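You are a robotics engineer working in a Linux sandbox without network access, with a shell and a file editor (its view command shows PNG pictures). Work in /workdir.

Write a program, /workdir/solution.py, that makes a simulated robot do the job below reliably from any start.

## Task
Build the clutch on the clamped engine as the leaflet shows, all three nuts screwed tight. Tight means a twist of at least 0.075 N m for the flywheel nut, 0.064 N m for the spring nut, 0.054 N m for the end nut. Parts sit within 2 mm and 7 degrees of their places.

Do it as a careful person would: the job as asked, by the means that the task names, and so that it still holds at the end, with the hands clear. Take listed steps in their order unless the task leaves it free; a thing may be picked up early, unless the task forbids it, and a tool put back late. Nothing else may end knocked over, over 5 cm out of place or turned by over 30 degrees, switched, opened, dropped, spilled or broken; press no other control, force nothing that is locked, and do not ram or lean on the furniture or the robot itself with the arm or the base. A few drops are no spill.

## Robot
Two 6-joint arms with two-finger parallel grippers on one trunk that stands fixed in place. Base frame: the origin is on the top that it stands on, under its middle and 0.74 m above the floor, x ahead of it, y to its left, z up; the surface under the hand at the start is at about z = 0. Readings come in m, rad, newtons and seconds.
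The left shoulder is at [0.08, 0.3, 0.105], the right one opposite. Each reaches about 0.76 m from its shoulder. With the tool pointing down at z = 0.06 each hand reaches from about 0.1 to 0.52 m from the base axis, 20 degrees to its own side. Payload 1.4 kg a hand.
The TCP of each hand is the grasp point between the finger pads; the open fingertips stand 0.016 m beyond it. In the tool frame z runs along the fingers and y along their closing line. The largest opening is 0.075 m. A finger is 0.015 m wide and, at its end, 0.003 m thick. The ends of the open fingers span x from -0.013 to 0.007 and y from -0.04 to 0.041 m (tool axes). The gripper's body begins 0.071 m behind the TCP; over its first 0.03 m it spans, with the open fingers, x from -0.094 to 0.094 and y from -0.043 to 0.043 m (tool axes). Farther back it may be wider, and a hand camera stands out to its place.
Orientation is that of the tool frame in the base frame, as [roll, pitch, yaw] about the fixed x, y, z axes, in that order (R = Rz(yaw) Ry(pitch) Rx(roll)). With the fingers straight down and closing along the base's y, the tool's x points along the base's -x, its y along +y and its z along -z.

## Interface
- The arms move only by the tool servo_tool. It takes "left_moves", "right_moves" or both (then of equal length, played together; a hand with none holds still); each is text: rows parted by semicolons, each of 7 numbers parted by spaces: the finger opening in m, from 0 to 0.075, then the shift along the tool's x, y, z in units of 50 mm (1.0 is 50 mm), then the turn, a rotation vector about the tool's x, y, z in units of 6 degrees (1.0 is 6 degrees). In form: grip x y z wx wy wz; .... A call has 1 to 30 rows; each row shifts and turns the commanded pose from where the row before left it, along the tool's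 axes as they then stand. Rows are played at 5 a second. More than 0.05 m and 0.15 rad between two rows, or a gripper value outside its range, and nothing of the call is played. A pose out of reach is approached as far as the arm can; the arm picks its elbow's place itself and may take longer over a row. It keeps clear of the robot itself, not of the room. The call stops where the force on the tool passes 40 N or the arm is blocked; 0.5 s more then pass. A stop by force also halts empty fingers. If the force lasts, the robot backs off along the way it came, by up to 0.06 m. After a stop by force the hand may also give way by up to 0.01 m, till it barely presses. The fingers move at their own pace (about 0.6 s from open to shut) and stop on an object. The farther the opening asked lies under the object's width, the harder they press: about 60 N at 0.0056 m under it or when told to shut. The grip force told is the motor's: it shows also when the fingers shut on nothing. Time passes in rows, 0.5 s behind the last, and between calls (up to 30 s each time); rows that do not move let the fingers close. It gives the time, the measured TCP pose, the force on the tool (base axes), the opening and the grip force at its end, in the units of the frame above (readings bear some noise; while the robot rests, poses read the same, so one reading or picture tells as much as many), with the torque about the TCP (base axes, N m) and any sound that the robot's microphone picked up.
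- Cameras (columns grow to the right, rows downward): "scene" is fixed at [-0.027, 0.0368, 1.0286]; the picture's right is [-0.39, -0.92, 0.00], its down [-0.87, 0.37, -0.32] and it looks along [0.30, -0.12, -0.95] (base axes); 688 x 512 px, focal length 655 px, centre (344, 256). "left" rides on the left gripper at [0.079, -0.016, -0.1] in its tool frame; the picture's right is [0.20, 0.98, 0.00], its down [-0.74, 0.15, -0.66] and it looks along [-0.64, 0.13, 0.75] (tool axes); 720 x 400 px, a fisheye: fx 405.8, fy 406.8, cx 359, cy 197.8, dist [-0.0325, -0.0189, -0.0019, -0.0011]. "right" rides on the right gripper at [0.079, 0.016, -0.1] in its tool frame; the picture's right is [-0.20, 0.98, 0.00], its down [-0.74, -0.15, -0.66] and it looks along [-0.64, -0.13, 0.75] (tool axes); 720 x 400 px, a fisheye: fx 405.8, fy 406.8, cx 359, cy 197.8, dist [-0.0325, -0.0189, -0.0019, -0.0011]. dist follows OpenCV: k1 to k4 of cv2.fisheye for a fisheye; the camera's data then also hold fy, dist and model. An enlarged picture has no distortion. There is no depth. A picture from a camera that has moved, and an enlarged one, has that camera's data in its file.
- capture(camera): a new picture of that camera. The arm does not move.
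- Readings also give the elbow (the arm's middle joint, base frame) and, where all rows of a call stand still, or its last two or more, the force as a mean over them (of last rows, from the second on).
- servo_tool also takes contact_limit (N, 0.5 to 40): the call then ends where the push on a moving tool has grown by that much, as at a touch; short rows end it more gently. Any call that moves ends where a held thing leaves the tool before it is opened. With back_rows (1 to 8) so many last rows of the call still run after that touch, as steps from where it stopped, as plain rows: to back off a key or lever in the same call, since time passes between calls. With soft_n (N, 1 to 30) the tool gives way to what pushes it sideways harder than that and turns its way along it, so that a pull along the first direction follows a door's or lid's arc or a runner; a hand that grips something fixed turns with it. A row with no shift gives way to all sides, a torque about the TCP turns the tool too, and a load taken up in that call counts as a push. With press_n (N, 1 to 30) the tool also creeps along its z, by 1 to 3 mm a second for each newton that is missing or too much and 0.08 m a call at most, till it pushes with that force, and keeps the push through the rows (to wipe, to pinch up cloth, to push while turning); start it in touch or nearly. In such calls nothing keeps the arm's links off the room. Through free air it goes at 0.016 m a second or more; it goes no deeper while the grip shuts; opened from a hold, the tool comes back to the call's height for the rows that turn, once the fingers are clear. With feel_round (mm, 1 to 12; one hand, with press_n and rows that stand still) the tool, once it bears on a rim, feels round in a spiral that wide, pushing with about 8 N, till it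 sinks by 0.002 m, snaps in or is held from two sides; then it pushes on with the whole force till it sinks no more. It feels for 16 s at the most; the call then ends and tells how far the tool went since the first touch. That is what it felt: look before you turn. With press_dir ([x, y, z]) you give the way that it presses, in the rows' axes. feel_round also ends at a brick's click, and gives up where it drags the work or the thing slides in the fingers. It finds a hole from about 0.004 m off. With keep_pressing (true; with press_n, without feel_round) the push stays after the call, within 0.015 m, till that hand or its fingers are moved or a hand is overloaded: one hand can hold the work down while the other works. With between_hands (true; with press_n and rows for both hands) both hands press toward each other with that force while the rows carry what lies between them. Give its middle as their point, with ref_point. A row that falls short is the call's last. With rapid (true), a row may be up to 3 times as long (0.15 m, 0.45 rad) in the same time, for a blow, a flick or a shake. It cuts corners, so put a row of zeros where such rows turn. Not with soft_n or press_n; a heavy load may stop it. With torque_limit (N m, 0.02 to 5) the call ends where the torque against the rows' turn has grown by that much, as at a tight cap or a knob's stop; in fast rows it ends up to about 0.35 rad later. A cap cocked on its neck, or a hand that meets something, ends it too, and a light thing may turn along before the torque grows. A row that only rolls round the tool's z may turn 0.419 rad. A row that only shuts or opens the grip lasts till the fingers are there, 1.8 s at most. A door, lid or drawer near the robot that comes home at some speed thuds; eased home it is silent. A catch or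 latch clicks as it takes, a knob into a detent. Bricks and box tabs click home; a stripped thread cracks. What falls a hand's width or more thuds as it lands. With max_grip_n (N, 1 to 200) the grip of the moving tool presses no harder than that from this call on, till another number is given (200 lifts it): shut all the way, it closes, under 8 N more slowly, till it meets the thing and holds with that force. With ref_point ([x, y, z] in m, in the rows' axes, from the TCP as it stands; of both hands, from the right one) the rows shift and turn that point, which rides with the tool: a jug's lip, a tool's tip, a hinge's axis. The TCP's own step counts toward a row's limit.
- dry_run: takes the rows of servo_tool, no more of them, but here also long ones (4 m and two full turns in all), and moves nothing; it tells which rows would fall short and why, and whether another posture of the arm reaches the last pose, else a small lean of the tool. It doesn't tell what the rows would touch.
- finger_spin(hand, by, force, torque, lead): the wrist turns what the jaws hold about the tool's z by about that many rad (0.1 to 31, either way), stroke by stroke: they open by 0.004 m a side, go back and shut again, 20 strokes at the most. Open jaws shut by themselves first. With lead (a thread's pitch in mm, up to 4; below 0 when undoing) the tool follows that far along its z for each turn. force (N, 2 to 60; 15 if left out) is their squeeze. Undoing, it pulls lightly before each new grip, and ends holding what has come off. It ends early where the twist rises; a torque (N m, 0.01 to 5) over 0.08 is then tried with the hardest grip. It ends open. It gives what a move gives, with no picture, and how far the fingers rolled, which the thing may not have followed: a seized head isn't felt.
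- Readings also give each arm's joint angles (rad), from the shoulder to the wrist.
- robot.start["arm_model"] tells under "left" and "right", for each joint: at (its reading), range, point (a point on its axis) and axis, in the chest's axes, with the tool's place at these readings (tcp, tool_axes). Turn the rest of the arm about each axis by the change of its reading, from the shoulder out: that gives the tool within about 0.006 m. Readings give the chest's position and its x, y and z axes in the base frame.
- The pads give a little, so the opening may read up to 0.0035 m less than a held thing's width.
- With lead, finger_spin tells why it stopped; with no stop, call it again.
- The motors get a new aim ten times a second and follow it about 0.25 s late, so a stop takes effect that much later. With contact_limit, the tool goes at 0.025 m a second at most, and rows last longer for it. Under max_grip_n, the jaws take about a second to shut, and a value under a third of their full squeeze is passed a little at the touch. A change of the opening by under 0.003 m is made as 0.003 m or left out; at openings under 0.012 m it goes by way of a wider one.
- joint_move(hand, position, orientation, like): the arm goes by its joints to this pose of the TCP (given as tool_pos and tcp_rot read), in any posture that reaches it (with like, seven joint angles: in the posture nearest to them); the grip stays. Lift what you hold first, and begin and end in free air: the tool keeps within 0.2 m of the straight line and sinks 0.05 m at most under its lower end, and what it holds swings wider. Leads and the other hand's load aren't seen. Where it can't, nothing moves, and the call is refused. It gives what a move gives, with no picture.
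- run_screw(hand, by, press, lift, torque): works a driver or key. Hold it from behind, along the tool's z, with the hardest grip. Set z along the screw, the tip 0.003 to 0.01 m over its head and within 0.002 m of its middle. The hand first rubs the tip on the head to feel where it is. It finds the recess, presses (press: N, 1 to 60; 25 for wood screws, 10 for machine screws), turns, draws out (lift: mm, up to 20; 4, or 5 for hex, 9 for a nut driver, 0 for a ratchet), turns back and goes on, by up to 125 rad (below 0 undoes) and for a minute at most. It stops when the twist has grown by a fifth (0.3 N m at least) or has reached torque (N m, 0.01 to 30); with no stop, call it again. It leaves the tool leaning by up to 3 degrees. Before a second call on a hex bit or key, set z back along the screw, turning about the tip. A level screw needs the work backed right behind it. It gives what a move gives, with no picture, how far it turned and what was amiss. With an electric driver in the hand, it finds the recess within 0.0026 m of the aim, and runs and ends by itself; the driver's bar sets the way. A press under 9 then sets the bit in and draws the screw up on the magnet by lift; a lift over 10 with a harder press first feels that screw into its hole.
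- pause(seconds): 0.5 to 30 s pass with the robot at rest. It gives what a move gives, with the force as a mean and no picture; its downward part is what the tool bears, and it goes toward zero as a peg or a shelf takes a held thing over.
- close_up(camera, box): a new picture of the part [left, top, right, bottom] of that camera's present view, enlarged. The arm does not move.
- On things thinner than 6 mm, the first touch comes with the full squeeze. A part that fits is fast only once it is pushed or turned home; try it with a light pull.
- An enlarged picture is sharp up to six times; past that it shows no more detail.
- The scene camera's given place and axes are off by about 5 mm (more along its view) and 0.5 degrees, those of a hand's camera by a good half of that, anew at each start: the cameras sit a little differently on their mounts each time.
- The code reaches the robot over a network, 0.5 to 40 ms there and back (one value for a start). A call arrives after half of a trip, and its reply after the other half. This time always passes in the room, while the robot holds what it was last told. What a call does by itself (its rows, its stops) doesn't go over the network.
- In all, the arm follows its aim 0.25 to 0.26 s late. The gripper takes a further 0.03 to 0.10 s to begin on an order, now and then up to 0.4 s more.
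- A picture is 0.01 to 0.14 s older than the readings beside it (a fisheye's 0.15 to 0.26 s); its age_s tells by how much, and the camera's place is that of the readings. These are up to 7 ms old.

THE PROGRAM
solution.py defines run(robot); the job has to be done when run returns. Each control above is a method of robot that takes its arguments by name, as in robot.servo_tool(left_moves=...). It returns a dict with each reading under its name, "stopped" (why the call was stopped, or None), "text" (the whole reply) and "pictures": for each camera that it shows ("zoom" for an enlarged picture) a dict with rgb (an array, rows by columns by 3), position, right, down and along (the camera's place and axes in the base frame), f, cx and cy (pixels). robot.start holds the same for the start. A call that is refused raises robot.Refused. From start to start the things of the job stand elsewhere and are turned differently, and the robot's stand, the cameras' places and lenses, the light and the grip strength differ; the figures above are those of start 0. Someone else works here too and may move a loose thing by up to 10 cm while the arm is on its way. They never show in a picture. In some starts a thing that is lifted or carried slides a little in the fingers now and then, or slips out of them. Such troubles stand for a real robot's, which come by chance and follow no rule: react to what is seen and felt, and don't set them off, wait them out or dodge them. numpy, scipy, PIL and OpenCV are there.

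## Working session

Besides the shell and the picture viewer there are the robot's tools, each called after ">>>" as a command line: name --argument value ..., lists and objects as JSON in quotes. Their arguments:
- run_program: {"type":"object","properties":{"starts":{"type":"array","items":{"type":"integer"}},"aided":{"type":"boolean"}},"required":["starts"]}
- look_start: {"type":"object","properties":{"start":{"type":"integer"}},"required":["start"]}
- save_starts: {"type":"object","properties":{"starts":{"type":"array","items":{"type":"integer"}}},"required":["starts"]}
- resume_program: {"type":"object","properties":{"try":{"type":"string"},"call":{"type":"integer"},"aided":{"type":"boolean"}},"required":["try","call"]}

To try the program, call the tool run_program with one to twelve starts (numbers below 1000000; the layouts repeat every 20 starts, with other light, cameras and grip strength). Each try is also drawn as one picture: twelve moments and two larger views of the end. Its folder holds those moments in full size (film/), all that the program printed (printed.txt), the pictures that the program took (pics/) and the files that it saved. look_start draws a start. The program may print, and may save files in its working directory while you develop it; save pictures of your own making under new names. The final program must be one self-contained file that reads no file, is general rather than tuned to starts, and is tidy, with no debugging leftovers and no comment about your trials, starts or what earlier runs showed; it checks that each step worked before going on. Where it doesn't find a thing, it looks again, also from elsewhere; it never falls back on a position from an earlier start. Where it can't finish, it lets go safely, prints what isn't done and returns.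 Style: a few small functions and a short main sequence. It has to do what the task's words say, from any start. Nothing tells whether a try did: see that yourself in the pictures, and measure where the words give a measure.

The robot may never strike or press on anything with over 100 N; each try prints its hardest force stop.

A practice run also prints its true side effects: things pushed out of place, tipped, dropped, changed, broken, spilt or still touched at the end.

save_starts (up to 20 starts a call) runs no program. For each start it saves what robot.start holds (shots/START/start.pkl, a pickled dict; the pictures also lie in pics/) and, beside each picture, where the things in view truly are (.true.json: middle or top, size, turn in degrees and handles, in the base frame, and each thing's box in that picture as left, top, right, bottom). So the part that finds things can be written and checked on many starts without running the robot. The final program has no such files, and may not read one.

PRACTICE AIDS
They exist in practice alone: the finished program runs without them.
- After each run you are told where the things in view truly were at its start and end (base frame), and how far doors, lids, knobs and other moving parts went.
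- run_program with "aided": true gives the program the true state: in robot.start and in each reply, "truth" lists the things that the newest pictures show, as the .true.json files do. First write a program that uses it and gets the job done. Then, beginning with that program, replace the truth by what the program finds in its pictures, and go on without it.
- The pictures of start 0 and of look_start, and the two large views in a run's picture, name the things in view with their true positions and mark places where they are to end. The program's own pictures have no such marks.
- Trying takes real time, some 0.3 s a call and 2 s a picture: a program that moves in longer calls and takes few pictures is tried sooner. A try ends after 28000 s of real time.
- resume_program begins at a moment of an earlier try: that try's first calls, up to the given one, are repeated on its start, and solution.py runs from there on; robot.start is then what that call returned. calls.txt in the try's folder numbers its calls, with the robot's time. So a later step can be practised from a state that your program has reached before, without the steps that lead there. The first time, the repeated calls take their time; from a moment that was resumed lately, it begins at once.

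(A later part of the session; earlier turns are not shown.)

```bash
cd /workdir; cat src/kin.py src/shapes.py
```

```text
# ---------------------------------------------------------------- the arm's geometry

JOINTS = [0, 1, 3, 4, 5, 6]
DOWN = np.diag([-1.0, 1.0, -1.0])
FINGERTIP = 16 * MM
FINGER_BACK = ([-70, -46, -40, -34, 9, 16], [-94, -94, -65, -55, -13, -6])
FINGER_THICKNESS = ([-70, -55, -13, 16], [23, 23, 7, 3])


class Chain:
    """The six joints of one arm."""

    def __init__(self, model, chest):
        self.rest = np.array(model['at'])[JOINTS]
        self.limits = np.array(model['range'])[JOINTS]
        self.points = np.array(model['point'])[JOINTS] + chest
        self.axes = unit(np.array(model['axis'])[JOINTS])
        self.tool = pose(np.add(model['tcp'], chest), orthonormal(np.array(model['tool_axes']).T))
        self.cross = np.array([np.cross(np.eye(3), axis) for axis in self.axes])

    def links(self, q):
        """How each link has moved from the rest posture."""
        angle = (np.asarray(q) - self.rest)[..., None, None]
        R = np.eye(3) + np.sin(angle) * self.cross + (1 - np.cos(angle)) * (self.cross @ self.cross)
        T = np.zeros(R.shape[:-2] + (4, 4))
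        T[..., :3, :3] = R
        T[..., :3, 3] = self.points - (R @ self.points[..., None])[..., 0]
        T[..., 3, 3] = 1
        for i in range(1, 6):
            T[..., i, :, :] = T[..., i - 1, :, :] @ T[..., i, :, :]
        return T

    def forward(self, q):
        return self.links(q)[..., 5, :, :] @ self.tool

    def joints(self, q):
        """Places and directions of the joint axes, and the tool's pose."""
        L = self.links(q)
        places = (L[..., :3, :3] @ self.points[..., None])[..., 0] + L[..., :3, 3]
        return places, (L[..., :3, :3] @ self.axes[..., None])[..., 0], L[..., 5, :, :] @ self.tool

    def solve(self, T, seed=None):
        """Joint angles for a tool pose, which may lie outside the limits; None if out of reach."""
        if seed is None:
            out = T[:3, 3] - 0.15 * T[:3, 2] - self.points[0]
            base, side = np.arctan2(out[1], out[0]), self.axes[0, 2]
            roll = side * wrap(base - np.arctan2(-T[1, 0] + T[0, 1] * -1, T[1, 1] - T[0, 0]))
            seed = np.r_[side * base, self.rest[1:5], np.clip(roll, -2.5, 2.5)]
        q = np.array(seed, float)
        for _ in range(30):
            places, axes, at = self.joints(q)
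            error = np.r_[T[:3, 3] - at[:3, 3], 0.2 * cv2.Rodrigues(T[:3, :3] @ at[:3, :3].T)[0][:, 0]]
            if np.linalg.norm(error) < 1e-5:
                return q
            J = np.r_[cross(axes, at[:3, 3] - places).T, 0.2 * axes.T]
            step = np.linalg.solve(J.T @ J + 1e-5 * np.eye(6), J.T @ error)
            q += step * min(1, 0.5 / np.abs(step).max())
        return None

    def slack(self, q):
        """How far a posture is from the nearest joint limit or from a stretched elbow."""
        if q is None:
            return -1.0
        return min((q - self.limits[:, 0]).min(), (self.limits[:, 1] - q).min(), q[2] - 0.35)

    def loads(self, q):
        """Gravity's torque on each joint, from rough link masses."""
        places, axes, T = self.joints(q)
        centres = [(places[1] + places[2]) / 2, (places[2] + places[3]) / 2, places[4], apply(T, [-0.044, 0, -0.1])]
        torque = np.zeros(6)
        for centre, mass, link in zip(centres, (1.5, 1.0, 0.7, 1.0), (1, 2, 3, 5)):
            torque[:link + 1] += (cross(centre - places, -9.81 * mass * EZ) * axes).sum(1)[:link + 1]
        return torque

    def balls(self, q, hand):
        """Centres and radii of balls that cover the arm and the given balls of its hand."""
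        places, axes, T = self.joints(np.atleast_2d(q))
        elbow, wrist = places[:, 2], places[:, 3]
        arm = [elbow, elbow + 0.035 * unit(elbow - wrist), (elbow + wrist) / 2, wrist, places[:, 4] - 0.025 * axes[:, 4] * self.axes[0, 2]]
        centres = np.einsum('nij,kj->nki', T[:, :3, :3], hand[:, :3]) + T[:, None, :3, 3]
        return np.concatenate([np.stack(arm, 1), centres], 1), np.r_[0.06, 0.055, 0.04, 0.04, 0.045, hand[:, 3]]


@lru_cache(maxsize=32)
def hand_balls(opening):
    """Rows of x, y, z and radius, in the tool's frame, that cover the fingers, gripper and camera."""
    balls = [(86, 17, -109, 19), (50, 10, -114, 10), (15, 5, -119, 10), (-44, 0, -105, 32), (-44, 0, -140, 32),
             (-44, 0, -175, 32), (-83, 0, -100, 18)]
    balls += [(x, y, -74, 14) for x in (-82, -56, -30, -4) for y in (-32, -11, 11, 32)]
    for z in (14.5, 11, 7, 2, -4, -11, -19, -28, -38, -50, -62):
        back, radius = np.interp(z, *FINGER_BACK), np.interp(z, *FINGER_THICKNESS) / 2
        for x in np.linspace(back + radius, 7 - radius, int((7 - back) / (2 * radius + 1.5)) + 1):
            balls += [(x, side * (opening / MM / 2 + radius), z, radius) for side in (-1, 1)]
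    return np.array(balls) * MM


def block(T, low, high):
    """An obstacle: the box from low to high, in millimetres, in frame T."""
    low, high = np.array(low) * MM, np.array(high) * MM
    return 'block', inverse(T @ pose((low + high) / 2)), (high - low) / 2


def column(T, radius, z0, z1):
    """An obstacle: a cylinder about the z axis of frame T, in millimetres."""
    return 'column', inverse(T @ pose(EZ * (z0 + z1) / 2 * MM)), np.array([radius, (z1 - z0) / 2]) * MM


def clearance(obstacles, centres, radii):
    """The smallest gap between the balls (last axis but one of centres) and the obstacles."""
    gap = np.full(centres.shape[:-1], np.inf)
    for kind, into, half in obstacles:
        local = np.abs(apply(into, centres))
        if kind == 'column':
            local = np.stack([np.hypot(local[..., 0], local[..., 1]), local[..., 2]], -1)
        beyond = local - half
        gap = np.minimum(gap, np.linalg.norm(np.maximum(beyond, 0), axis=-1) + np.minimum(beyond.max(-1), 0))
    return (gap - radii).min(-1)


def leaning_hand(position, yaw, lean=0.0):
    """A hand pose with the camera looking along yaw and the fingers leaning that way from straight down."""
    return pose(position, turn(EZ * yaw) @ turn(-EY * lean) @ DOWN)


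# ---------------------------------------------------------------- the things of the job (sizes in millimetres)

NOSE, TIP, PIN_CIRCLE = 83.3, 144.9, 10.45
CYLINDER = pose(EZ * 37.3 * MM, turn(EY * np.pi / 2))


def rectangle(x0, x1, y0, y1):
    return np.array([[x0, y0], [x1, y0], [x1, y1], [x0, y1]], float)


@lru_cache
def engine_shape(covered=NOSE):
    """The engine about its shaft, with the cylinder toward x; parts hide the shaft up to `covered`."""
    s = Shape(2.0)
    s.polygon(rectangle(-39.6, 61.5, -57.6, 57.6), 8, trim=6)
    s.box_solid([-40, -58, 0], [62, 58, 8])
    for side in (-1, 1):
        for x in (-29.5, 52.5):
            s.rim(3.56, 8, pose([x * MM, side * 48 * MM, 0]))
        post = rectangle(-15.8, -2.2, side * 15.1, side * 29.5)
        s.polygon(post, 58, trim=1)
        for x, y in post:
            s.line([x, y, 11], [x, y, 57])
        s.box_solid([*post.min(0), 8], [*post.max(0), 58])
    s.drum(14.5, 19, 14.5, 55.8, rims=(False, True))
    s.round_solid(14, 0, 17, 41, frame=CYLINDER)
    s.round_solid(23.8, 40.8, 23.8, 72, frame=CYLINDER)
    s.rim(23.8, 72, CYLINDER)
    s.rim(23.8, 40.8, CYLINDER)
    s.box_solid([8, -16, 59], [28, 16, 74])
    s.spacing = 1.0
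    s.drum(12, 55.8, 10.4, NOSE, rims=(False, True))
    s.rim(8.35, NOSE)
    if covered < TIP - 4:
        s.drum(2.5, max(covered + 1, 94), 2.5, TIP - 1.5, rims=(False, False))
    s.rim(1.66, TIP)
    return s


def finger_shape(opening):
    """The outlines of the wide open fingers, as their camera sees them."""
    s = Shape()
    outlines = [(0.6, (6.5, 2.7, 13), (6.6, 6.92, -11)), (1.2, (6.6, 8.18, -15), (6.9, 20.4, -45)),
                (0.6, (3, 0.28, 16), (-5, 0.47, 16)), (1.2, (-9.6, -0.15, 10), (-32.9, 1.0, -16)),
                (0.15, (5.15, 1.0, 16.15), (5.15, 2.4, 16.15))]
    for s.spacing, *ends in outlines:
        for side in (-1, 1):
            s.line(*[(x, side * (y + opening / MM / 2), z) for x, y, z in ends])
    return s


class Fingers:
    """The body of the gripper at some opening, as a cover that hides edges."""

    def __init__(self, opening):
        self.half = opening / MM / 2 + 0.4

    def hides(self, points, eye):
        along = (points[:, None] + (eye - points)[:, None] * np.linspace(0.003, 0.9, 110)[:, None] ** 1.5) / MM
        x, y, z = along[..., 0], np.abs(along[..., 1]) - self.half, along[..., 2]
        finger = (z < 17) & (y > -0.4) & (y < np.interp(z, *FINGER_THICKNESS) + 1) & (x > np.interp(z, *FINGER_BACK) - 1)
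        return ((x < 8.5) & (finger | (z < -56) & (y < 25))).any(1)


def hexagon(radius):
    return radius * np.c_[np.cos(np.arange(6) * np.pi / 3), np.sin(np.arange(6) * np.pi / 3)]


def add_hex(s, radius, z0, z1):
    corners = hexagon(radius)
    for z in (z0, z1):
        s.polygon(corners, z, trim=0.4)
    for x, y in corners:
        s.line([x, y, z0 + 0.3], [x, y, z1 - 0.3])
    s.round_solid(0.87 * radius, z0, 0.87 * radius, z1)


def ring_shape(radius, height, bore, foot_radius=None, hole=None):
    s = Shape(0.5)
    s.drum(foot_radius or radius, 0, radius, height, bore)
    s.rim(bore, height)
    s.spacing = 0.2
    for side in (-1, 1) if hole else ():
        s.rim(hole, height, pose(EX * side * PIN_CIRCLE * MM))
    return s


def collet_shape():
    s = Shape(0.4)
    s.drum(7, 0, 7, 2)
    s.drum(5.5, 2, 4.9, 8.2, 3.65, rims=(False, True))
    s.rim(3.65, 8.2)
    return s


def flywheel_shape():
    s = ring_shape(17.4, 8, 3.8)
    s.spacing = 0.2
    for side in (-1, 1):
        s.drum(1.1, 8.5, 1.1, 15.5, frame=pose(EX * side * PIN_CIRCLE * MM), rims=(False, False))
    return s


def flywheel_nut_shape():
    s = Shape(0.5)
    add_hex(s, 6.93, 0, 6.5)
    s.drum(5.97, 6.5, 5.97, 17.0, rims=(False, True))
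    s.rim(2.8, 17.5)
    s.rim(2.8, 0)
    s.roughness = 0.12
    return s


def spring_shape():
    s = Shape(0.5)
    s.hoop(7.8, 1.1, 1.15)
    s.hoop(7.8, 9.45, 1.15)
    s.wall(8.9, 2, 8.9, 8.6)
    s.round_solid(8.7, 1, 8.7, 9.6, 7.1)
    s.tint, s.roughness = np.array([[0.4, 0.4], [-0.4, 0], [0, -0.4]]), 0.16
    return s


def bell_shape():
    s = Shape(0.8)
    s.drum(16, 0, 16, 8.95)
    s.round_solid(16, 8.95, 12.57, 12.05)
    s.drum(12.57, 12.05, 12.57, 26.55)
    s.drum(12.57, 26.55, 11.2, 28.05, rims=(False, True))
    s.spacing = 0.4
    add_hex(s, 6.8, 28.05, 42)
    s.rim(2.72, 42)
    return s


def pinion_shape(teeth, radius, root, flank):
    s = Shape(0.3)
    s.polygon(hexagon(7.18), 7.1, trim=0.4)
    s.round_solid(root, 0, root, 7.1, 6.2)
    s.spacing = 0.7
    for tooth in np.arange(teeth) + 1 / 3:
        for side in (-1, 1):
            a, b = (tooth + side * np.array([flank, 0.13])) * 2 * np.pi / teeth
            s.line([root * np.cos(a), root * np.sin(a), 7.1], [radius * np.cos(b), radius * np.sin(b), 7.1])
    return s


def tray_shape():
    s = Shape(3.0)
    for z in (0, 9):
        s.polygon(rectangle(-78, 78, -55, 55), z, trim=6)
    s.box_solid([-78, -55, 0], [78, 55, 9])
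    return s


class Part:
    """A clutch part. Its frame lies in the middle of its foot, with x through a pin, a hole or a hex corner.

    `body` lists the radii and tops of drums that hold it; `colour` is as View.colours gives it. It is gripped
    on the diameter `girth`, with the fingertips `tips` over its foot. On the shaft its foot meets another
    part's edge at the height `meets` and ends up at `seat`. It looks the same after a turn by `period`.
    """

    def __init__(self, name, shape, body, colour, girth, tips, seat, meets=0, period=0, outline=None):
        self.name, self.shape, self.outline, self.body = name, shape, outline or shape, body
        self.colour, self.period = np.array(colour), period * DEG
        self.radius, self.height = body[0][0] * MM, body[-1][1] * MM
        self.girth, self.tips, self.seat, self.meets = np.array([girth, tips, seat, meets]) * MM

    def middle(self, T):
        return apply(T, EZ * self.height / 2)

    def resting(self, R):
        """The pose with orientation R in which the part touches the plane z = 0, with its middle over the origin."""
        low = min(z * R[2, 2] - radius * np.hypot(*R[2, :2]) for radius, top in self.body for z in (0, top)) * MM
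        return pose([*(-R[:2, 2] * self.height / 2), -low], R)

    def obstacles(self, T):
        return [column(T, radius, 0, top) for radius, top in self.body]

    def balls(self, T):
        """Rows of x, y, z and radius that cover the part's rims."""
        rims = [(self.body[0][0], 1.5), *((radius, top - 1.5) for radius, top in self.body)]
        points = [[(radius - 1.5) * np.cos(a), (radius - 1.5) * np.sin(a), z] for radius, z in rims for a in np.arange(12) * np.pi / 6]
        return np.c_[apply(T, np.array(points) * MM), np.full(len(points), 1.5 * MM)]


COLLET = Part('brass collet', collet_shape(), [(7, 2), (5.5, 8.2)], (0.1, -0.4, 0), 14, -1, 83.8)
FLYWHEEL = Part('blue flywheel', flywheel_shape(), [(17.5, 8), (11.6, 16)], (-0.82, 0.33, 0.1), 35, 2, 85.9, period=180)
FLYWHEEL_NUT = Part('flywheel nut', flywheel_nut_shape(), [(7, 6.5), (6, 17.5)], (0.01, -0.02, -0.25), 12, 10, 94, period=60)
PLATE = Part('pressure plate', ring_shape(13.6, 2.6, 7.3, hole=1.84), [(13.6, 2.8)], (0, 0, 0.5), 27, -1, 94, 102, 180)
SHOE = Part('yellow clutch shoe', ring_shape(13.65, 4.6, 7.3, hole=1.77), [(13.7, 4.8)], (0.14, -1.05, 0.3), 27, 0, 97, 102, 180)
SPRING = Part('clutch spring', spring_shape(), [(9, 11)], (0.7, -0.08, -0.2), 18, 2, 102, 112)
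SPRING_NUT = Part('spring nut', ring_shape(9.56, 7.85, 3.35, 9.72), [(9.8, 8)], (0.23, -0.93, 0), 19.5, 1, 113)
BELL = Part('two-speed clutch bell', bell_shape(), [(16, 12), (12.6, 28), (6.8, 42)], (-0.04, -0.04, -0.45), 32, 2, 95.6, period=60)
LARGE_PINION = Part('large pinion', pinion_shape(24, 12.67, 10.6, 0.44), [(12.7, 7)], (0, 0, -0.45), 25, 0.5, 123.6, 138, 60,
                    ring_shape(12.3, 7.1, 6.6))
SMALL_PINION = Part('small pinion', pinion_shape(18, 10.38, 8.46, 0.38), [(10.4, 7)], (0, 0, 0.45), 21, 0.5, 130.6, 138, 60,
                    ring_shape(10, 7.1, 6.6))
END_NUT = Part('end nut', ring_shape(7.04, 9.8, 3.3, 7.28), [(7.4, 10)], (-1, 0.06, 0.1), 14.5, 2, 138.8)
PARTS = [COLLET, FLYWHEEL, FLYWHEEL_NUT, PLATE, SHOE, SPRING, SPRING_NUT, BELL, LARGE_PINION, SMALL_PINION, END_NUT]
KEYS = {PLATE: FLYWHEEL, SHOE: FLYWHEEL, LARGE_PINION: BELL, SMALL_PINION: BELL}
TIGHT = {FLYWHEEL_NUT: 0.075, SPRING_NUT: 0.064, END_NUT: 0.054}
PITCH, THREAD = 0.8 * MM, 4.8 * MM
FRICTION = 0.29  # the twist at which the pads slip, for each newton of grip and metre of girth
```

```bash
cd /workdir; cat src/arm.py
```

```text
# ---------------------------------------------------------------- moving and looking

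class Trouble(Exception):
    """A step did not work."""


class Arm:
    """An arm whose poses are given in the room: it learns how its readings differ from the truth."""

    # joint offsets, joint give per N m, shift and turn of the foot, shift and turn of the tool
    USUAL = np.r_[np.zeros(6), 7e-4, 5e-4, 8e-3, 8e-3, 0, 0, 2 * MM, -0.35 * DEG, -0.6 * DEG, np.zeros(7)]
    SPREAD = np.r_[np.array([0.7, 0.7, 1, 3, 1.5, 2.5]) * DEG, 7e-4, 1e-3, 3e-3, 6e-3, 30 * MM, 30 * MM, 4 * MM,
                   0.35 * DEG, 0.35 * DEG, 4 * DEG, [1.5 * MM] * 3, [0.3 * DEG] * 3]

    def __init__(self, robot, side):
        self.robot, self.side = robot, side
        self.chain = Chain(robot.start['arm_model'][side], np.array(robot.start['chest position']))
        self.errors, self.covariance = self.USUAL.copy(), np.diag(self.SPREAD ** 2)
        self.stand, self.correction = np.eye(4), np.eye(4)
        self.take(robot.start)
        self.mount = inverse(self.reading) @ View(robot.start['pictures'][side]).pose
        self.lens = View(robot.start['pictures'][side])
        self.command, self.opening = self.reading, 0.075
        self.part, self.held = None, np.eye(4)

    def take(self, reply):
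        angles = Rotation.from_euler('xyz', reply[self.side + '_tcp_rot'])
        self.reading = pose(reply[self.side + '_tool_pos'], angles.as_matrix())
        joints = np.array(reply[self.side + '_joint angles'])[JOINTS]
        solved = self.chain.solve(self.reading, joints)
        self.q = joints if solved is None else solved
        self.width = reply[self.side + '_grip_width']
        self.force = np.array(reply.get(self.side + '_mean force', reply[self.side + '_wrist_force']))
        self.reply = reply
        return reply

    def _parts(self, q, errors):
        give = np.r_[0, errors[6:10], 0] * self.chain.loads(q)
        return self.stand @ twist(errors[10:16]), errors[:6] + give, twist(errors[16:])

    def modelled(self, q, errors=None):
        foot, bend, tool = self._parts(q, self.errors if errors is None else errors)
        return foot @ self.chain.forward(q + bend) @ tool

    @property
    def base(self):
        """The robot's base frame in the room."""
        foot = self._parts(self.q, self.errors)[0]
        return pose(self.modelled(self.chain.rest)[:3, 3] - apply(foot, self.chain.tool[:3, 3])) @ foot

    @property
    def pose(self):
        return self.correction @ self.modelled(self.q)

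    def posture(self, T, seed=None):
        """The joint readings at which the hand truly has pose T, or None."""
        foot, _, tool = self._parts(self.q, self.errors)
        q = self.chain.solve(inverse(self.correction @ foot) @ T @ inverse(tool), seed)
        return None if q is None else q - self._parts(q, self.errors)[1]

    def _slopes(self):
        back = inverse(self.modelled(self.q))
        return np.array([untwist(back @ self.modelled(self.q, self.errors + s)) / s.sum() for s in np.diag(self.SPREAD * 1e-3)]).T

    def learn(self, seen):
        """Update the error model with a hand pose that was measured against the engine."""
        J, noise = self._slopes(), np.diag(np.r_[[0.8 * MM] * 3, [0.25 * DEG] * 3] ** 2)
        gain = self.covariance @ J.T @ np.linalg.inv(J @ self.covariance @ J.T + noise)
        self.errors = self.errors + gain @ untwist(inverse(self.modelled(self.q)) @ seen)
        self.covariance = self.covariance - gain @ J @ self.covariance

    def doubt(self):
        """Standard errors of the hand's pose, in its own axes."""
        J = self._slopes()
        return np.sqrt(np.diag(J @ self.covariance @ J.T) + np.r_[[1.2 * MM] * 3, [0.35 * DEG] * 3] ** 2)

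    def rows(self, commands, opening):
        """The argument that takes the commanded pose through these poses."""
        steps = [untwist(inverse(A) @ B) / np.r_[[0.05] * 3, [6 * DEG] * 3] for A, B in zip([self.command, *commands], commands)]
        return {self.side + '_moves': '; '.join(' '.join(f'{x:.6f}' for x in (opening, *step)) for step in steps)}

    def may_go(self, above, T, opening):
        """Whether the robot, which keeps off its own shoulder, would take the hand from `above` to T with room to spare."""
        inward = (apply(self.base, self.chain.points[0]) - T[:3, 3]) * [1, 1, 0]
        if np.linalg.norm(inward) > 0.25:
            return True
        first, last = (self.posture(pose(5 * MM * unit(inward)) @ H) for H in (above, T))
        if first is None or last is None:
            return False
        commands = self.chain.forward(np.r_[np.linspace(self.q, first, 12), [last]])
        text = self.robot.dry_run(**self.rows(commands, opening))['text']
        return '12 (row' not in text and '13 (row' not in text

    def play(self, commands, **options):
        """Send commanded poses as rows; returns why the arm stopped, or None."""
        for first in range(0, len(commands), 30):
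            reply = self.take(self.robot.servo_tool(**self.rows(commands[first:first + 30], self.opening), **options))
            self.command = commands[:first + 30][-1]
            if self.part and self.width < 3 * MM:
                lost, self.part, self.command = self.part, None, self.reading
                raise Trouble(f'the {lost.name} is no longer in the fingers')
            if reply['stopped'] or 'out of reach' in reply['text']:
                note('  STOP', reply['stopped'], said(reply))  #dbg
                self.command = self.reading
                return reply['stopped'] or 'out of reach'
        return None

    def nudge(self, T):
        """Move the hand a little, to pose T, with a fading wiggle that frees the joints of their friction."""
        goal = self.posture(T, self.q)
        if self.chain.slack(goal) < -0.02:
            raise Trouble('a pose is out of reach')
        wiggle = np.array([1, 1, -1, 1.5, 1.5, 1.5]) * 0.005
        self.play([self.chain.forward(goal + wiggle * (-0.7) ** k) for k in range(4)] + [self.chain.forward(goal)])
        self.command = self.reading

    def shift(self, command, step=15 * MM, swing=0.1, rest=0, **options):
        """Move the commanded pose along a straight line."""
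        change = untwist(inverse(self.command) @ command)
        n = int(max(np.linalg.norm(change[:3]) / step, np.linalg.norm(change[3:]) / swing)) + 1
        return self.play([self.command @ twist(change * (i + 1) / n) for i in range(n)] + [command] * rest, **options)

    def glide(self, T, **options):
        """Move the hand along a straight line to pose T in the room."""
        q = self.posture(T, self.q)
        if self.chain.slack(q) < -0.02:
            raise Trouble('a pose is out of reach')
        return self.shift(self.chain.forward(q), **options)

    def settle(self, T, tolerance=0.6 * MM, tries=4):
        """Nudge the hand until it rests at pose T."""
        for _ in range(tries):
            self.nudge(T)
            error = self.pose[:3, 3] - T[:3, 3]
            if np.linalg.norm(error * [1, 1, 0.6]) < tolerance:
                break

    def grip(self, opening, **options):
        self.opening = float(np.clip(opening, 0, 0.075))
        self.play([self.command] * 3, **options)

    def gaps(self, postures, obstacles, opening=None):
        """The arm's clearance from the obstacles and from itself in each posture; as it is, or empty at an opening."""
        postures = np.atleast_2d(postures)
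        foot, bend, _ = self._parts(postures[len(postures) // 2], self.errors)
        hand = hand_balls(max(self.opening, self.width) if opening is None else opening)
        if self.part and opening is None:
            hand = np.r_[hand, self.part.balls(self.held)]
        centres, radii = self.chain.balls(postures + bend, hand)
        places = self.chain.joints(postures + bend)[0]
        own = places[:, 1, None] + (places[:, 2] - places[:, 1])[:, None] * np.linspace(0, 0.8, 8)[:, None]
        own = np.concatenate([own, places[:, :1], places[:, :1] - 0.03 * EZ], 1)
        apart = np.linalg.norm(centres[:, 5:, None] - own[:, None], axis=-1).min(2) - radii[5:] - 0.042
        return np.minimum(clearance(obstacles, apply(self.correction @ foot, centres), radii), apart.min(1))

    def route(self, goal, obstacles, margin):
        """Postures that lead clear of everything from here to the goal, or None."""
        start = self.q
        low, high = self.chain.limits.T + [[0.04, 0.04, 0.35, 0.04, 0.04, 0.04], [-0.04] * 6]
        ends = self.chain.forward(np.array([start, goal]))[:, :3, 3]
        end_gaps = self.gaps([start, goal], obstacles) - 1 * MM

        def clear(*stops):
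            path = np.concatenate([np.linspace(a, b, int(np.abs(b - a).sum() / 0.04) + 2) for a, b in zip(stops, stops[1:])])
            away = np.linalg.norm(self.chain.forward(path)[:, None, :3, 3] - ends, axis=-1)
            need = np.minimum(margin, (end_gaps + 0.15 * np.maximum(away - 0.03, 0)).min(1))
            return all(np.all(self.gaps(path[k::4], obstacles) >= need[k::4]) for k in (0, 2, 1, 3) if k < len(path))

        def raised(q, height):
            top = self.chain.solve(pose(EZ * min(height, 0.03)) @ self.chain.forward(q), q)
            top = q if self.chain.slack(top) < 0.02 else top
            return [top, np.clip(top + np.array([0, -1, -3, 1.5, 0, 0]) * max(height - 0.03, 0), low, high)]

        def shortened(stops):
            for i in range(len(stops)):
                for j in range(len(stops) - 1, i + 1, -1):
                    if clear(stops[i], stops[j]):
                        del stops[i + 1:j]
                        break
            return stops

        if clear(start, goal):
            return [start, goal]
        trees = [[[q]] for q in (start, goal)]
        chance = np.random.default_rng(0)
        for trial in range(600):
            mine, other = trees[trial % 2], trees[1 - trial % 2]
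            if trial < 8:
                branch = mine[0] + raised(mine[0][0], (0.03, 0.07, 0.12, 0.17)[trial // 2])
            else:
                aim = np.clip(chance.normal(start + chance.random() * (goal - start) + [0, -0.2, -0.4, 0, 0, 0], 0.5), low, high)
                near = min(mine, key=lambda way: np.abs(way[-1] - aim).sum())
                branch = near + [near[-1] + (aim - near[-1]) * chance.choice([0.15, 0.4, 1])]
            if not clear(*branch[0 if trial < 8 else -2:]):
                continue
            mine.append(branch)
            for way in sorted(other, key=lambda way: np.abs(way[-1] - branch[-1]).sum())[:3]:
                if clear(branch[-1], way[-1]):
                    return shortened((branch + way[::-1])[::-1 if trial % 2 else 1])
        return None

    def travel(self, T, obstacles, margin=15 * MM):
        """Take the hand to pose T round the obstacles."""
        for _ in range(3):
            goal = self.posture(T)
            stops = self.route(goal, obstacles, margin) if self.chain.slack(goal) >= 0 else None
            if stops is None:
                raise Trouble('there is no free way to a pose')
            stops[0] = self.chain.solve(self.command, self.q)
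            path = [q for a, b in zip(stops, stops[1:]) if np.abs(b - a).max() > 1e-4
                    for q in np.linspace(a, b, int(np.abs(b - a) @ [1.5, 1.3, 1.3, 1, 1, 0.9] / 0.125) + 2)[1:]]
            if self.play(list(self.chain.forward(np.array(path + [goal])))) is None:
                self.command = self.command @ twist(0.3 * untwist(inverse(self.command) @ self.reading))
                return
        raise Trouble('the arm was stopped on its way')

    def picture(self, box=None):
        """A picture by the hand's camera, or an enlarged part of it."""
        if box is None:
            view = View(self.robot.capture(camera=self.side)['pictures'][self.side])
        else:
            view = View(self.robot.close_up(camera=self.side, box=[int(x) for x in box])['pictures']['zoom'])
        view.pose = self.pose @ self.mount
        view.covers = [(Fingers(self.width), self.pose)]
        return view

    def look(self, points, margin):
        """An enlarged picture of the points and a margin round them."""
        self.lens.pose = self.pose @ self.mount
        points = np.atleast_2d(points)
        pixels = self.lens.project(points)
        half = np.clip(np.ptp(pixels, axis=0).max() / 2 + margin * self.lens.scale(points.mean(0)), 60, self.lens.size[1] / 2)
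        middle = np.clip((pixels.min(0) + pixels.max(0)) / 2, half, self.lens.size - half)
        return self.picture(np.r_[middle - half, middle + half])

    def find_mount(self):
        """Measure where the camera sits on the hand by the outlines of the open fingers."""
        view = self.look(apply(self.pose, [[0, 0.045, 0.02], [0, -0.045, 0.02], [0, 0.05, -0.04], [0, -0.05, -0.04]]), 0.01)
        view.pose, view.covers = self.mount, []
        doubt = np.r_[2.5 * MM, 2.5 * MM, 4 * MM, [0.25 * DEG] * 3]
        U, _ = fit_pose(view, finger_shape(self.width), np.eye(4), doubt, 7 * MM, pivot=self.mount)
        U, quality = fit_pose(view, finger_shape(self.width), U, doubt, pivot=inverse(U) @ self.mount)
        note('mount', quality, untwist(inverse(self.mount) @ U @ self.mount) / U6)  #dbg
        if quality > 0.7:
            self.mount = inverse(U) @ self.mount
        return quality > 0.7
```

```bash
cd /workdir; cat src/bench.py src/find.py
```

```text
# ---------------------------------------------------------------- the bench: its frame has the engine's shaft for z axis

ROOM = np.eye(4)
ENGINE_BODY = [column(ROOM, 15, 0, 56), column(ROOM, 12, 0, 84), block(ROOM, [-16, -30, 0], [1, 30, 58]),
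               column(CYLINDER, 15.5, 0, 41), column(CYLINDER, 24, 41, 72), block(ROOM, [8, -7, 55], [29, 7, 74]),
               block(ROOM, [18, -17, 62], [25, 17, 70])]
ENGINE = ENGINE_BODY + [column(ROOM, 3, 0, TIP), block(ROOM, [-40, -58, 0], [62, 58, 6])]
ENGINE_EXTENT = np.array([[0, 0, TIP], [62, 60, 0], [-40, -60, 0], [62, -60, 0], [-40, 60, 0]]) * MM
TILES = [(x, 0, x + 250, 250) for x in (0, 235, 470)]


def slab(height):
    return block(ROOM, [-2000, -2000, -500], [2000, 2000, height])


def lattice(xs, ys, z=0.0):
    return np.stack([*np.meshgrid(xs, ys, indexing='ij'), np.full((len(xs), len(ys)), z)], -1)


CELL = 2 * MM
GROUND = lattice(np.arange(-0.3, 0.32, CELL), np.arange(-0.42, 0.42, CELL))
TRAY, LEAFLET, ENGINE_PLATE = np.array([[78, 55], [60, 213], [51, 58]]) * MM
MAT_COLOUR = np.array([-0.17, -0.13])


def within(T, half, points):
    """Whether the points lie over the rectangle with these half sizes about pose T."""
    return np.all(np.abs(apply(inverse(T), points)[..., :2]) < half, -1)


def footprint(ground, half):
    """The pose and score of the rectangle with these half sizes that best marks off a thing from the mat."""
    steps = np.arange(-125, 126) * CELL
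    best = 0.0, ROOM
    for yaw in np.arange(-45, 46, 1.5) * DEG:
        beyond = (np.abs(lattice(steps, steps) @ turn(EZ * yaw))[..., :2] - half).max(-1)
        kernel = np.float32(-np.sign(beyond) * (np.abs(beyond) < 10 * MM))
        score = cv2.filter2D(ground, -1, kernel / np.abs(kernel).sum(), borderType=cv2.BORDER_CONSTANT)
        if score.max() > best[0]:
            best = score.max(), upright(GROUND.reshape(-1, 3)[score.argmax()], yaw)
    return best[::-1]


class Bench:
    """What is known of the bench: its bounds, the trays, and where the parts lie or sit."""

    def __init__(self, arm):
        self.arm = arm
        self.leaflet, self.sides, self.bare, self.cast = None, None, None, np.zeros(3)
        self.trays, self.loose, self.built, self.misses = [], {}, {}, {part: [] for part in PARTS}
        self.views, self.lookouts, self.unseen = [], [], None
        self.last_grip, self.failed_grips = ROOM, []

    def fixtures(self):
        """The engine, the leaflet, the wall, the things left of the mat, the robot's trunk and its other arm."""
        base = self.arm.base
        wall, left = self.sides or (apply(base, [0.3, -0.41, 0])[1], 0.5)
        foot, half = (pose(EX * 0.13), 900) if self.leaflet is None else (self.leaflet @ pose(-EX * LEAFLET[0]), 220)
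        return ENGINE + [block(foot @ pose(R=turn(EY * 0.45)), [-3, -half, -100], [500, half, 500]),
                         block(pose(EY * wall), [-900, -500, -100], [900, 0, 900]),
                         block(pose(EY * left), [-900, 0, -100], [900, 500, 60]), column(base, 61, 0, 105),
                         column(base, 41, 0, 900), block(base, [-50, 245, 0], [500, 400, 450])]

    def obstacles(self, but=None):
        """Everything except one part. Tops that parts rest on count a little low, since fingertips may touch them."""
        things = [*self.fixtures(), slab(-2), *(block(T, [-78, -55, 0], [78, 55, 7]) for T in self.trays)]
        own = self.loose.get(but, ROOM)[:3, 3]
        things += [column(pose(peg), 6, -17, 7) for peg in self.pegs() if np.linalg.norm(peg - own) > 10 * MM]
        return things + [thing for part, T in {**self.loose, **self.built}.items() if part is not but for thing in part.obstacles(T)]

    def covers(self, but=None):
        """What may hide a part from the camera."""
        return [(engine_shape(), ROOM), *((part.outline, T) for part, T in {**self.loose, **self.built}.items() if part is not but)]

    def pegs(self):
        places = lattice([-0.05, 0, 0.05], [-0.0265, 0.0265], 0.017).reshape(-1, 3)
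        return np.reshape([apply(T, places) for T in self.trays], (-1, 3))

    def support(self, points):
        """The height of the mat, the tray or the engine's plate under the points."""
        tops = [9 * MM * within(T, TRAY, points) for T in self.trays]
        return np.max([8 * MM * within(pose(EX * 11 * MM), ENGINE_PLATE, points), *tops], 0)

    def in_work_area(self, points):
        base = self.arm.base
        x, y, _ = np.moveaxis(apply(inverse(base), points), -1, 0)
        free = clearance([*self.fixtures(), block(base, [0, -400, 0], [105, -200, 100])], points[..., None, :] + 10 * MM * EZ, 0)
        return (x > 0.03) & (np.abs(np.hypot(x - 0.06, y + 0.3) - 0.38) < 0.31) & (free > 0)

    def in_sight(self, eye, points, margin=0.0):
        """Which points an eye sees past the fixtures."""
        rays = points[:, None] + unit(eye - points)[:, None] * np.arange(0.008, 0.14, 0.008)[:, None]
        return clearance(self.fixtures(), rays, 0) > margin

    def chart(self):
        """Find the trays, the leaflet and the sides of the mat from where the pictures show bare mat."""
        seen = [(view.shows(view.project(GROUND)), view.read(view.colours, GROUND)[..., :2]) for view in self.views]
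        hues = np.concatenate([hue[shown] for shown, hue in seen])
        mat = np.median(hues[(hues.max(1) < -0.04) & (hues.min(1) > -0.35)], 0)
        bare = np.any([shown & (np.linalg.norm(hue - mat, axis=-1) < 0.08) for shown, hue in seen], 0)
        ground = np.float32(np.any([shown for shown, _ in seen], 0) - 2.0 * bare)
        ground[within(pose(EX * 11 * MM), ENGINE_PLATE + 4 * MM, GROUND)] = 0
        self.bare, self.cast, self.trays = bare, np.r_[mat - MAT_COLOUR, 0], []
        across = GROUND[0, bare[np.abs(GROUND[:, 0, 0] - 0.025) < 0.075].mean(0) > 0.15, 1]
        self.sides = across.min() + 5 * MM, across.max()
        leaflet, score = footprint(ground * (GROUND[..., 0] > 0.1), LEAFLET)
        self.leaflet = leaflet if score > 0.25 else None
        for _ in range(2):
            tray, score = footprint(ground, TRAY)
            if score > 0.4:
                ground[within(tray, TRAY + 4 * MM, GROUND)] = 0
                self.trays.append(self.measure_tray(tray))
        note('chart', self.cast, self.sides, untwist(leaflet) / U6, *(untwist(T) / U6 for T in self.trays))  #dbg

    def measure_tray(self, guess):
        shape, doubt = tray_shape(), np.r_[5 * MM, 5 * MM, 2 * MM, 0.01, 0.01, 0.03]
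        views = sorted(self.views, key=lambda view: -visible_edges(view, shape, guess)[2] * view.scale(guess[:3, 3]))
        fits = [fit_pose(view, shape, guess, doubt, 14 * MM) for view in views[:3]]
        x, y, yaw = np.median([[*T[:2, 3], heading(T)] for T, quality in fits if quality > 0.6] or [[*guess[:2, 3], heading(guess)]], 0)
        return upright([x, y, 0], yaw)

    def see_hand(self, covers=(), slack=1.0):
        """The hand's pose as a picture of the engine tells it (None if it doesn't), and that picture."""
        arm, covers = self.arm, [*covers, *((part.shape, T) for part, T in self.built.items())]
        shape = engine_shape(max([NOSE] + [(T[2, 3] + part.height) / MM for part, T in self.built.items()]))
        view, doubt = arm.look(ENGINE_EXTENT, 0.01), arm.doubt() * slack
        reach = 2 * np.linalg.norm(doubt[:3]) + 0.2 * np.linalg.norm(doubt[3:])
        U, quality = fit_pose(view, shape, ROOM, doubt, reach, covers, arm.pose)
        U, quality = fit_pose(view, shape, U, doubt, 0, covers, arm.pose)
        note('  engine', round(quality, 2), untwist(inverse(arm.pose) @ inverse(U) @ arm.pose) / U6)  #dbg
        view.pose, view.covers = inverse(U) @ view.pose, [(view.covers[0][0], inverse(U) @ arm.pose)]
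        return (inverse(U) @ arm.pose if quality > 0.65 else None), view

    def fix(self, covers=(), learn=False):
        """Correct the hand's pose by a picture of the engine; returns whether that worked."""
        arm = self.arm
        seen, _ = self.see_hand(covers, 1.5)
        if seen is not None:
            if learn:
                arm.learn(seen)
            arm.correction = seen @ inverse(arm.modelled(arm.q))
        return seen is not None

    def spot_engine(self):
        """Look for the engine's magenta cylinder; if it is there, put the bench's frame on its shaft."""
        arm, view = self.arm, self.arm.picture()
        red, green, blue = np.moveaxis(view.tones(), -1, 0)
        magenta = cv2.morphologyEx(np.uint8(np.minimum(red, blue) > green + 0.25), cv2.MORPH_OPEN, np.ones((5, 5)))
        _, _, boxes, middles = cv2.connectedComponentsWithStats(magenta)
        for blob in np.argsort(-boxes[1:, 4])[:2] + 1:
            cylinder = view.at_height(middles[blob], 0.045) * [1, 1, 0]
            close = arm.look(cylinder + 0.05 * EZ, 0.13)
            guesses = [upright(cylinder, yaw) @ pose(-56 * MM * EX) for yaw in np.arange(0, 360, 10) * DEG]
            order = np.argsort([-score for score, _ in best_shifts(close, engine_shape(), guesses, 0.03)])
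            doubt = np.r_[[0.01] * 3, [0.05] * 3]
            fits = [fit_pose(close, engine_shape(), guesses[i], doubt, 0.03, pivot=pose(0.04 * EZ)) for i in order[:4]]
            U, quality = max((fit_pose(close, engine_shape(), U, doubt, pivot=pose(0.04 * EZ)) for U, _ in fits), key=lambda f: f[1])
            note('spot engine', cylinder, [round(f[1], 2) for f in fits], quality, untwist(U) / U6); keep(close, 'engine')  #dbg
            if quality > 0.65:
                seen, read = inverse(U) @ arm.pose, arm.pose
                arm.stand = turn_level(seen @ inverse(read), read[:3, 3]) @ arm.stand
                arm.learn(seen)
                return True
        return False

    def find_engine(self):
        arm = self.arm
        known = arm.find_mount()
        arm.glide(leaning_hand([arm.pose[0, 3] - 0.01, arm.pose[1, 3], 0.195], 0, 22 * DEG))
        for x, y, yaw in ((0.23, -0.27, 35), (0.3, -0.15, 30), (0.25, -0.3, 0), (0.27, -0.05, 60)):
            arm.travel(leaning_hand([x, y, 0.195], yaw * DEG, 15 * DEG), [slab(160)], 10 * MM)
            known = known or arm.find_mount()
            if known and self.spot_engine():
                return
        raise Trouble('the engine was not found')

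    def outward(self, point):
        """The heading from the shoulder to a point."""
        out = point - apply(self.arm.base, self.arm.chain.points[0])
        return np.arctan2(out[1], out[0])

    def circle_engine(self):
        """Learn the arm's errors from views of the engine from three sides."""
        arm, out, learnt = self.arm, self.outward(np.zeros(3)), 0
        for yaw, lean, z in ((0, 0.25, 0.175), (1.2, 0.05, 0.15), (0, 0.45, 0.14), (-1.2, 0.05, 0.15)):
            H = leaning_hand(turn(EZ * (out + yaw)) @ [-0.075, 0, z], out + yaw, lean)
            try:
                arm.travel(H, self.fixtures() + [slab(65)], 25 * MM)
            except Trouble:
                continue
            seen, view = self.see_hand()
            if seen is not None:
                arm.learn(seen)
                self.views.append(view)
                learnt += 1
        if learnt < 2:
            raise Trouble('the engine could not be measured')

    def list_lookouts(self):
        """Hand poses over the bench, each with how well it shows every patch of the work area."""
        arm, obstacles = self.arm, self.fixtures() + [slab(65)]
        patches = apply(arm.base, lattice(np.arange(0.07, 0.53, 0.025), np.arange(-0.5, 0.22, 0.025), 0.008)).reshape(-1, 3)
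        patches = patches[clearance(self.fixtures(), patches[:, None] + 0.005 * EZ, 0) > 0]
        for place in apply(arm.base, lattice(np.arange(0.17, 0.47, 0.07), np.arange(-0.36, 0.15, 0.08))).reshape(-1, 3):
            for yaw in self.outward(place) + np.arange(-120, 121, 30) * DEG:
                for z, lean in ((0.195, 15), (0.165, 6), (0.135, 0), (0.165, 15)):
                    H = leaning_hand([*place[:2], z], yaw, lean * DEG)
                    q = arm.posture(H)
                    if arm.chain.slack(q) < 0.06 or arm.gaps(q, obstacles, 0.013)[0] < 0.025:
                        continue
                    arm.lens.pose = H @ arm.mount
                    sight, pixels = arm.lens.pose[:3, 3] - patches, arm.lens.project(patches)
                    shown = arm.lens.shows(pixels, 25) & (pixels[:, 1] < np.where(abs(pixels[:, 0] - 360) > 100, 225, 140))
                    shown[shown] = self.in_sight(arm.lens.pose[:3, 3], patches[shown], 5 * MM)
                    self.lookouts.append((H, shown * np.clip(4 * unit(sight)[:, 2] - 2, 0, 1)))
                    break
        self.unseen = np.ones(len(patches))

    def look_round(self):
        """Take pictures from the lookout that shows most of what has been seen least."""
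        arm, arm.correction = self.arm, np.eye(4)
        arm.grip(0.013)
        for H, shown in sorted(self.lookouts, key=lambda lookout: -lookout[1] @ self.unseen)[:12]:
            gain = shown.copy()
            shown *= 0.3
            try:
                arm.travel(H, self.obstacles() + [slab(65)], 20 * MM)
            except Trouble:
                continue
            self.unseen *= 1 - 0.9 * gain
            note('lookout', H[:3, 3], round(heading(H) / DEG), 'unseen', self.unseen.mean().round(3), (self.unseen > 0.5).sum())  #dbg
            views = [arm.picture(box) for box in TILES]
            self.views += views
            return views
        raise Trouble('there is no way to a lookout')


# ---------------------------------------------------------------- finding the parts

# standard errors of a guessed pose: shifts and turns in axes with z along the part's and x toward its upper side
DOUBTS = {'standing': np.r_[4 * MM, 4 * MM, 0.7 * MM, 0.015, 0.015, 0.1], 'leaning': np.r_[4 * MM, 4 * MM, 3 * MM, 0.15, 0.15, 0.15],
          'lying': np.r_[0.7 * MM, 4 * MM, 4 * MM, 0.15, 0.015, 0.15], 'inverted': np.r_[4 * MM, 4 * MM, 3 * MM, 0.15, 0.15, 0.15]}


def stance(T):
    return ['standing', 'leaning', 'lying', 'inverted'][np.searchsorted([4, 50, 130], angle_between(T[:3, 2], EZ) / DEG)]


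def likeness(colours, part):
    """How well colours, freed of the camera's cast, agree with the part's."""
    off = (colours - part.colour) / np.r_[[0.06 + 0.3 * np.linalg.norm(part.colour[:2])] * 2, 0.4]
    return np.exp(-0.5 * (off ** 2).sum(-1))


def stances(part, kind):
    """Poses in which a part may rest on the origin: 'standing', 'leaning' on an edge, 'lying' or 'inverted'."""
    if kind == 'standing':
        return [ROOM]
    (r0, z0), (r1, z1) = (part.body * 2)[:2]
    slant = np.arctan2(r0 - r1, z1 - z0) * (part.height / 2 > z0 * MM)
    tilt, step = {'leaning': (17 * DEG, 45), 'lying': (np.pi / 2 + slant, 15), 'inverted': (np.pi, 360)}[kind]
    return [part.resting(turn(EZ * yaw * DEG) @ turn(EY * tilt)) for yaw in range(0, 360, step)]


def by_score(view, part, shape, guesses, reach, covers, grain=None):
    """The guesses, each moved to where the picture suits the shape best, in the order of their scores."""
    found = sorted(zip(best_shifts(view, shape, guesses, reach, covers, grain), guesses), key=lambda f: -f[0][0])
    return [pose(view.at_height(view.project(part.middle(T)) + shift, part.middle(T)[2]) - part.middle(T)) @ T
            for (_, shift), T in found]


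def match(view, part, guesses, search, covers, doubt, most=3):
    """The best fit of a part in a picture and its quality; the guesses may be `search` off and turned about its axis."""
    def fit(T):
        return fit_pose(view, part.shape, T, doubt, 0, covers, upright(EZ * part.height / 2, np.arctan2(T[2, 1], T[2, 0])))

    fits = []
    for T in by_score(view, part, part.outline, guesses, search, covers)[:most]:
        turns = [T @ upright(0, yaw) for yaw in (np.arange(-9, 9) * part.period / 18 if part.period else [0])]
        reach = 2 * MM if part.outline is part.shape else 5 * MM
        fits += [fit(U) for U in by_score(view, part, part.shape, turns, reach, covers, 0.4 * MM)[:2]]
    return fit(max(fits, key=lambda found: found[1])[0])


def patches(bench, part, view):
    """A picture, a quarter the size, of how much a patch of the part's colour and size stands out."""
    like = np.float32(likeness(view.colours - bench.cast, part))
    size = part.radius * view.scale(view.at_height(view.centre, 0.01)) / 4
    return cv2.GaussianBlur(like, (0, 0), 0.55 * size) - cv2.GaussianBlur(like, (0, 0), 1.5 * size)


def sightings(bench, part, views):
    """The points of support where the views agree on a patch like the part, each after a weight."""
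    points = GROUND[::2, ::2] + EZ * bench.support(GROUND[::2, ::2])[..., None]
    total, count = np.zeros((2, *points.shape[:2]))
    for view in views:
        if view.ground is None:
            view.ground = (unit(view.pose[:3, 3] - points)[..., 2] > 0.45) & bench.in_work_area(points)
            view.ground[view.ground] = view.sees(points[view.ground] + 6 * MM * EZ)
            view.ground[view.ground] = bench.in_sight(view.pose[:3, 3], points[view.ground] + 6 * MM * EZ)
        total[view.ground] += view.read(patches(bench, part, view), points[view.ground] + EZ * min(part.height / 2, part.radius))
        count += view.ground
    score = total / (count + 0.5)
    peaks = (score == cv2.dilate(score, np.ones((7, 7)))) & (score > 0.02)
    found = sorted(zip(score[peaks], points[peaks]), key=lambda peak: -peak[0])[:14]
    return [(weight, point) for weight, point in found if all(np.linalg.norm((point - peg)[:2]) > 11 * MM for peg in bench.pegs())]


def colour_of(bench, view, part, T):
    """The likeness of the colours inside a part's outline."""
    points = [[*corner, z * part.height] for r in (0.4, 0.65, 0.85) for corner in hexagon(r * part.radius) for z in (0.3, 0.8)]
    return np.percentile(likeness(view.read(view.colours, apply(T, points)) - bench.cast, part), 75)


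def on_support(bench, view, part, T):
    """The pose T of a part; but if it would cut into a tray or the engine's plate, the pose on top that looks the same."""
    middle, eye = part.middle(T), view.pose[:3, 3]
    top = bench.support(middle + np.c_[hexagon(part.radius - 2 * MM), np.zeros(6)]).max()
    rise = top + part.middle(part.resting(T[:3, :3]))[2] - middle[2]
    return pose((eye - middle) * rise / (eye - middle)[2]) @ T if rise > 5 * MM else T


def search(bench, part, views, kind):
    """The quality and pose of the best fit that the views give for a part in this kind of stance."""
    others = [(other, T) for other, T in bench.loose.items() if other is not part]
    taken = [(other.middle(T), other.radius + 4 * MM) for other, T in others]
    taken += [(a, 12 * MM) for a, b in combinations(bench.misses[part], 2) if np.linalg.norm(a - b) < 12 * MM]
    rests, covers = stances(part, kind), bench.covers(part)
    reach, rough = max(part.radius, 7 * MM), []
    for weight, point in sightings(bench, part, views) + [(0, peg) for peg in bench.pegs() if kind == 'standing']:
        if all(np.linalg.norm((point - place)[:2]) > radius for place, radius in taken):
            guesses, middle = [pose(point) @ T for T in rests], part.middle(pose(point) @ rests[0])
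            near = [view for view in views if view.shows(view.project(middle), 20) and view.sees(middle[None], covers)[0]]
            for view in sorted(near, key=lambda view: -unit(view.pose[:3, 3] - middle)[2])[:3]:
                T = by_score(view, part, part.outline, guesses[::2], reach, (), 1.2 * MM)[0]
                score, colour = best_shifts(view, part.outline, [T], 0, covers, 1.2 * MM)[0][0], colour_of(bench, view, part, T)
                rough.append((score * (0.1 + weight + colour) ** 0.3 + (weight or 0.4 * colour), view, guesses))
    best = 0.0, None
    for score, view, guesses in sorted(rough, key=lambda r: -r[0])[:14]:
        T, quality = match(view, part, guesses, reach, covers, DOUBTS[kind])
        if kind != 'leaning' and (raised := on_support(bench, view, part, T)) is not T:
            T, quality = max((T, quality - 0.1), match(view, part, [raised], 2 * MM, covers, DOUBTS[kind]), key=lambda fit: fit[1])
        quality *= min(1, visible_edges(view, part.outline, T, covers, 100)[2] / 0.6, colour_of(bench, view, part, T) / 0.3)
        note('   search', part.name, round(score, 2), round(quality, 2), part.middle(T) / MM)  #dbg
        if quality > best[0] and all(np.linalg.norm((part.middle(T) - place)[:2]) > radius for place, radius in taken):
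            best = quality, T
        if best[0] > 0.8:
            break
    return best


def search_stances(bench, part, views, count, least):
    """Search the views for a part in its `count` likeliest stances; returns whether a fit is better than `least`."""
    kinds = ['lying', 'standing', 'leaning', 'inverted'] if part is FLYWHEEL_NUT else ['standing', 'leaning', 'lying', 'inverted']
    for rank, kind in enumerate(kinds[:count]):
        quality, T = search(bench, part, views, kind)
        if quality - 0.02 * rank > least:
            least, bench.loose[part] = quality, T
            note('found', part.name, kind, round(quality, 2), part.middle(T) / MM, versus(part, T))  #dbg
        if least > 0.77:
            break
    return part in bench.loose


def locate(bench, part):
    """Survey the bench afresh, and go on looking from elsewhere until the part is found."""
    bench.views, bench.unseen[:] = [] if bench.bare is not None else bench.views, 1
    while np.mean(bench.unseen > 0.5) > 0.03 and len(bench.views) < 30:
        bench.look_round()
    bench.loose = {}
    bench.chart()
    for other in sorted(PARTS, key=lambda part: -np.linalg.norm(part.colour[:2]) - part.radius * 10):
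        if other not in bench.built:
            search_stances(bench, other, bench.views, 4 if other is part else 2, 0.68)
    for least in np.linspace(0.68, 0.58, 6):
        if part in bench.loose or search_stances(bench, part, bench.look_round() + bench.look_round(), 4, least):
            return
    bench.misses[part].clear()
    raise Trouble(f'the {part.name} was not found')


def inspect(bench, part, reach):
    """Measure a loose part again from close by; it is forgotten if the picture does not show it."""
    T, covers = bench.loose.pop(part), bench.covers(part)
    view, middle = bench.arm.look(apply(T, [[0, 0, 0], EZ * part.height]), part.radius + reach + 2 * MM), part.middle(T)
    yaws = (0, -15, 15, 180, 165, 195) if T[2, 2] < 0.5 and reach > 4 * MM else (0,)
    guesses = [upright(middle, yaw * DEG) @ pose(-middle) @ T for yaw in yaws]
    U, quality = match(view, part, guesses, reach, covers, np.maximum(DOUBTS[stance(T)], [1.5 * MM] * 3 + [0] * 3))
    note('  inspect', round(quality, 2), round(colour_of(bench, view, part, U), 2), untwist(inverse(T) @ U) / U6, versus(part, U)); keep(view, 'inspect', name=part.name, fit=U, quality=quality)  #dbg
    if quality < (0.5 if colour_of(bench, view, part, U) > 0.15 else 0.72):
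        bench.misses[part].append(middle)
        raise Trouble(f'the {part.name} is not where it was')
    bench.loose[part] = U
    return U
```

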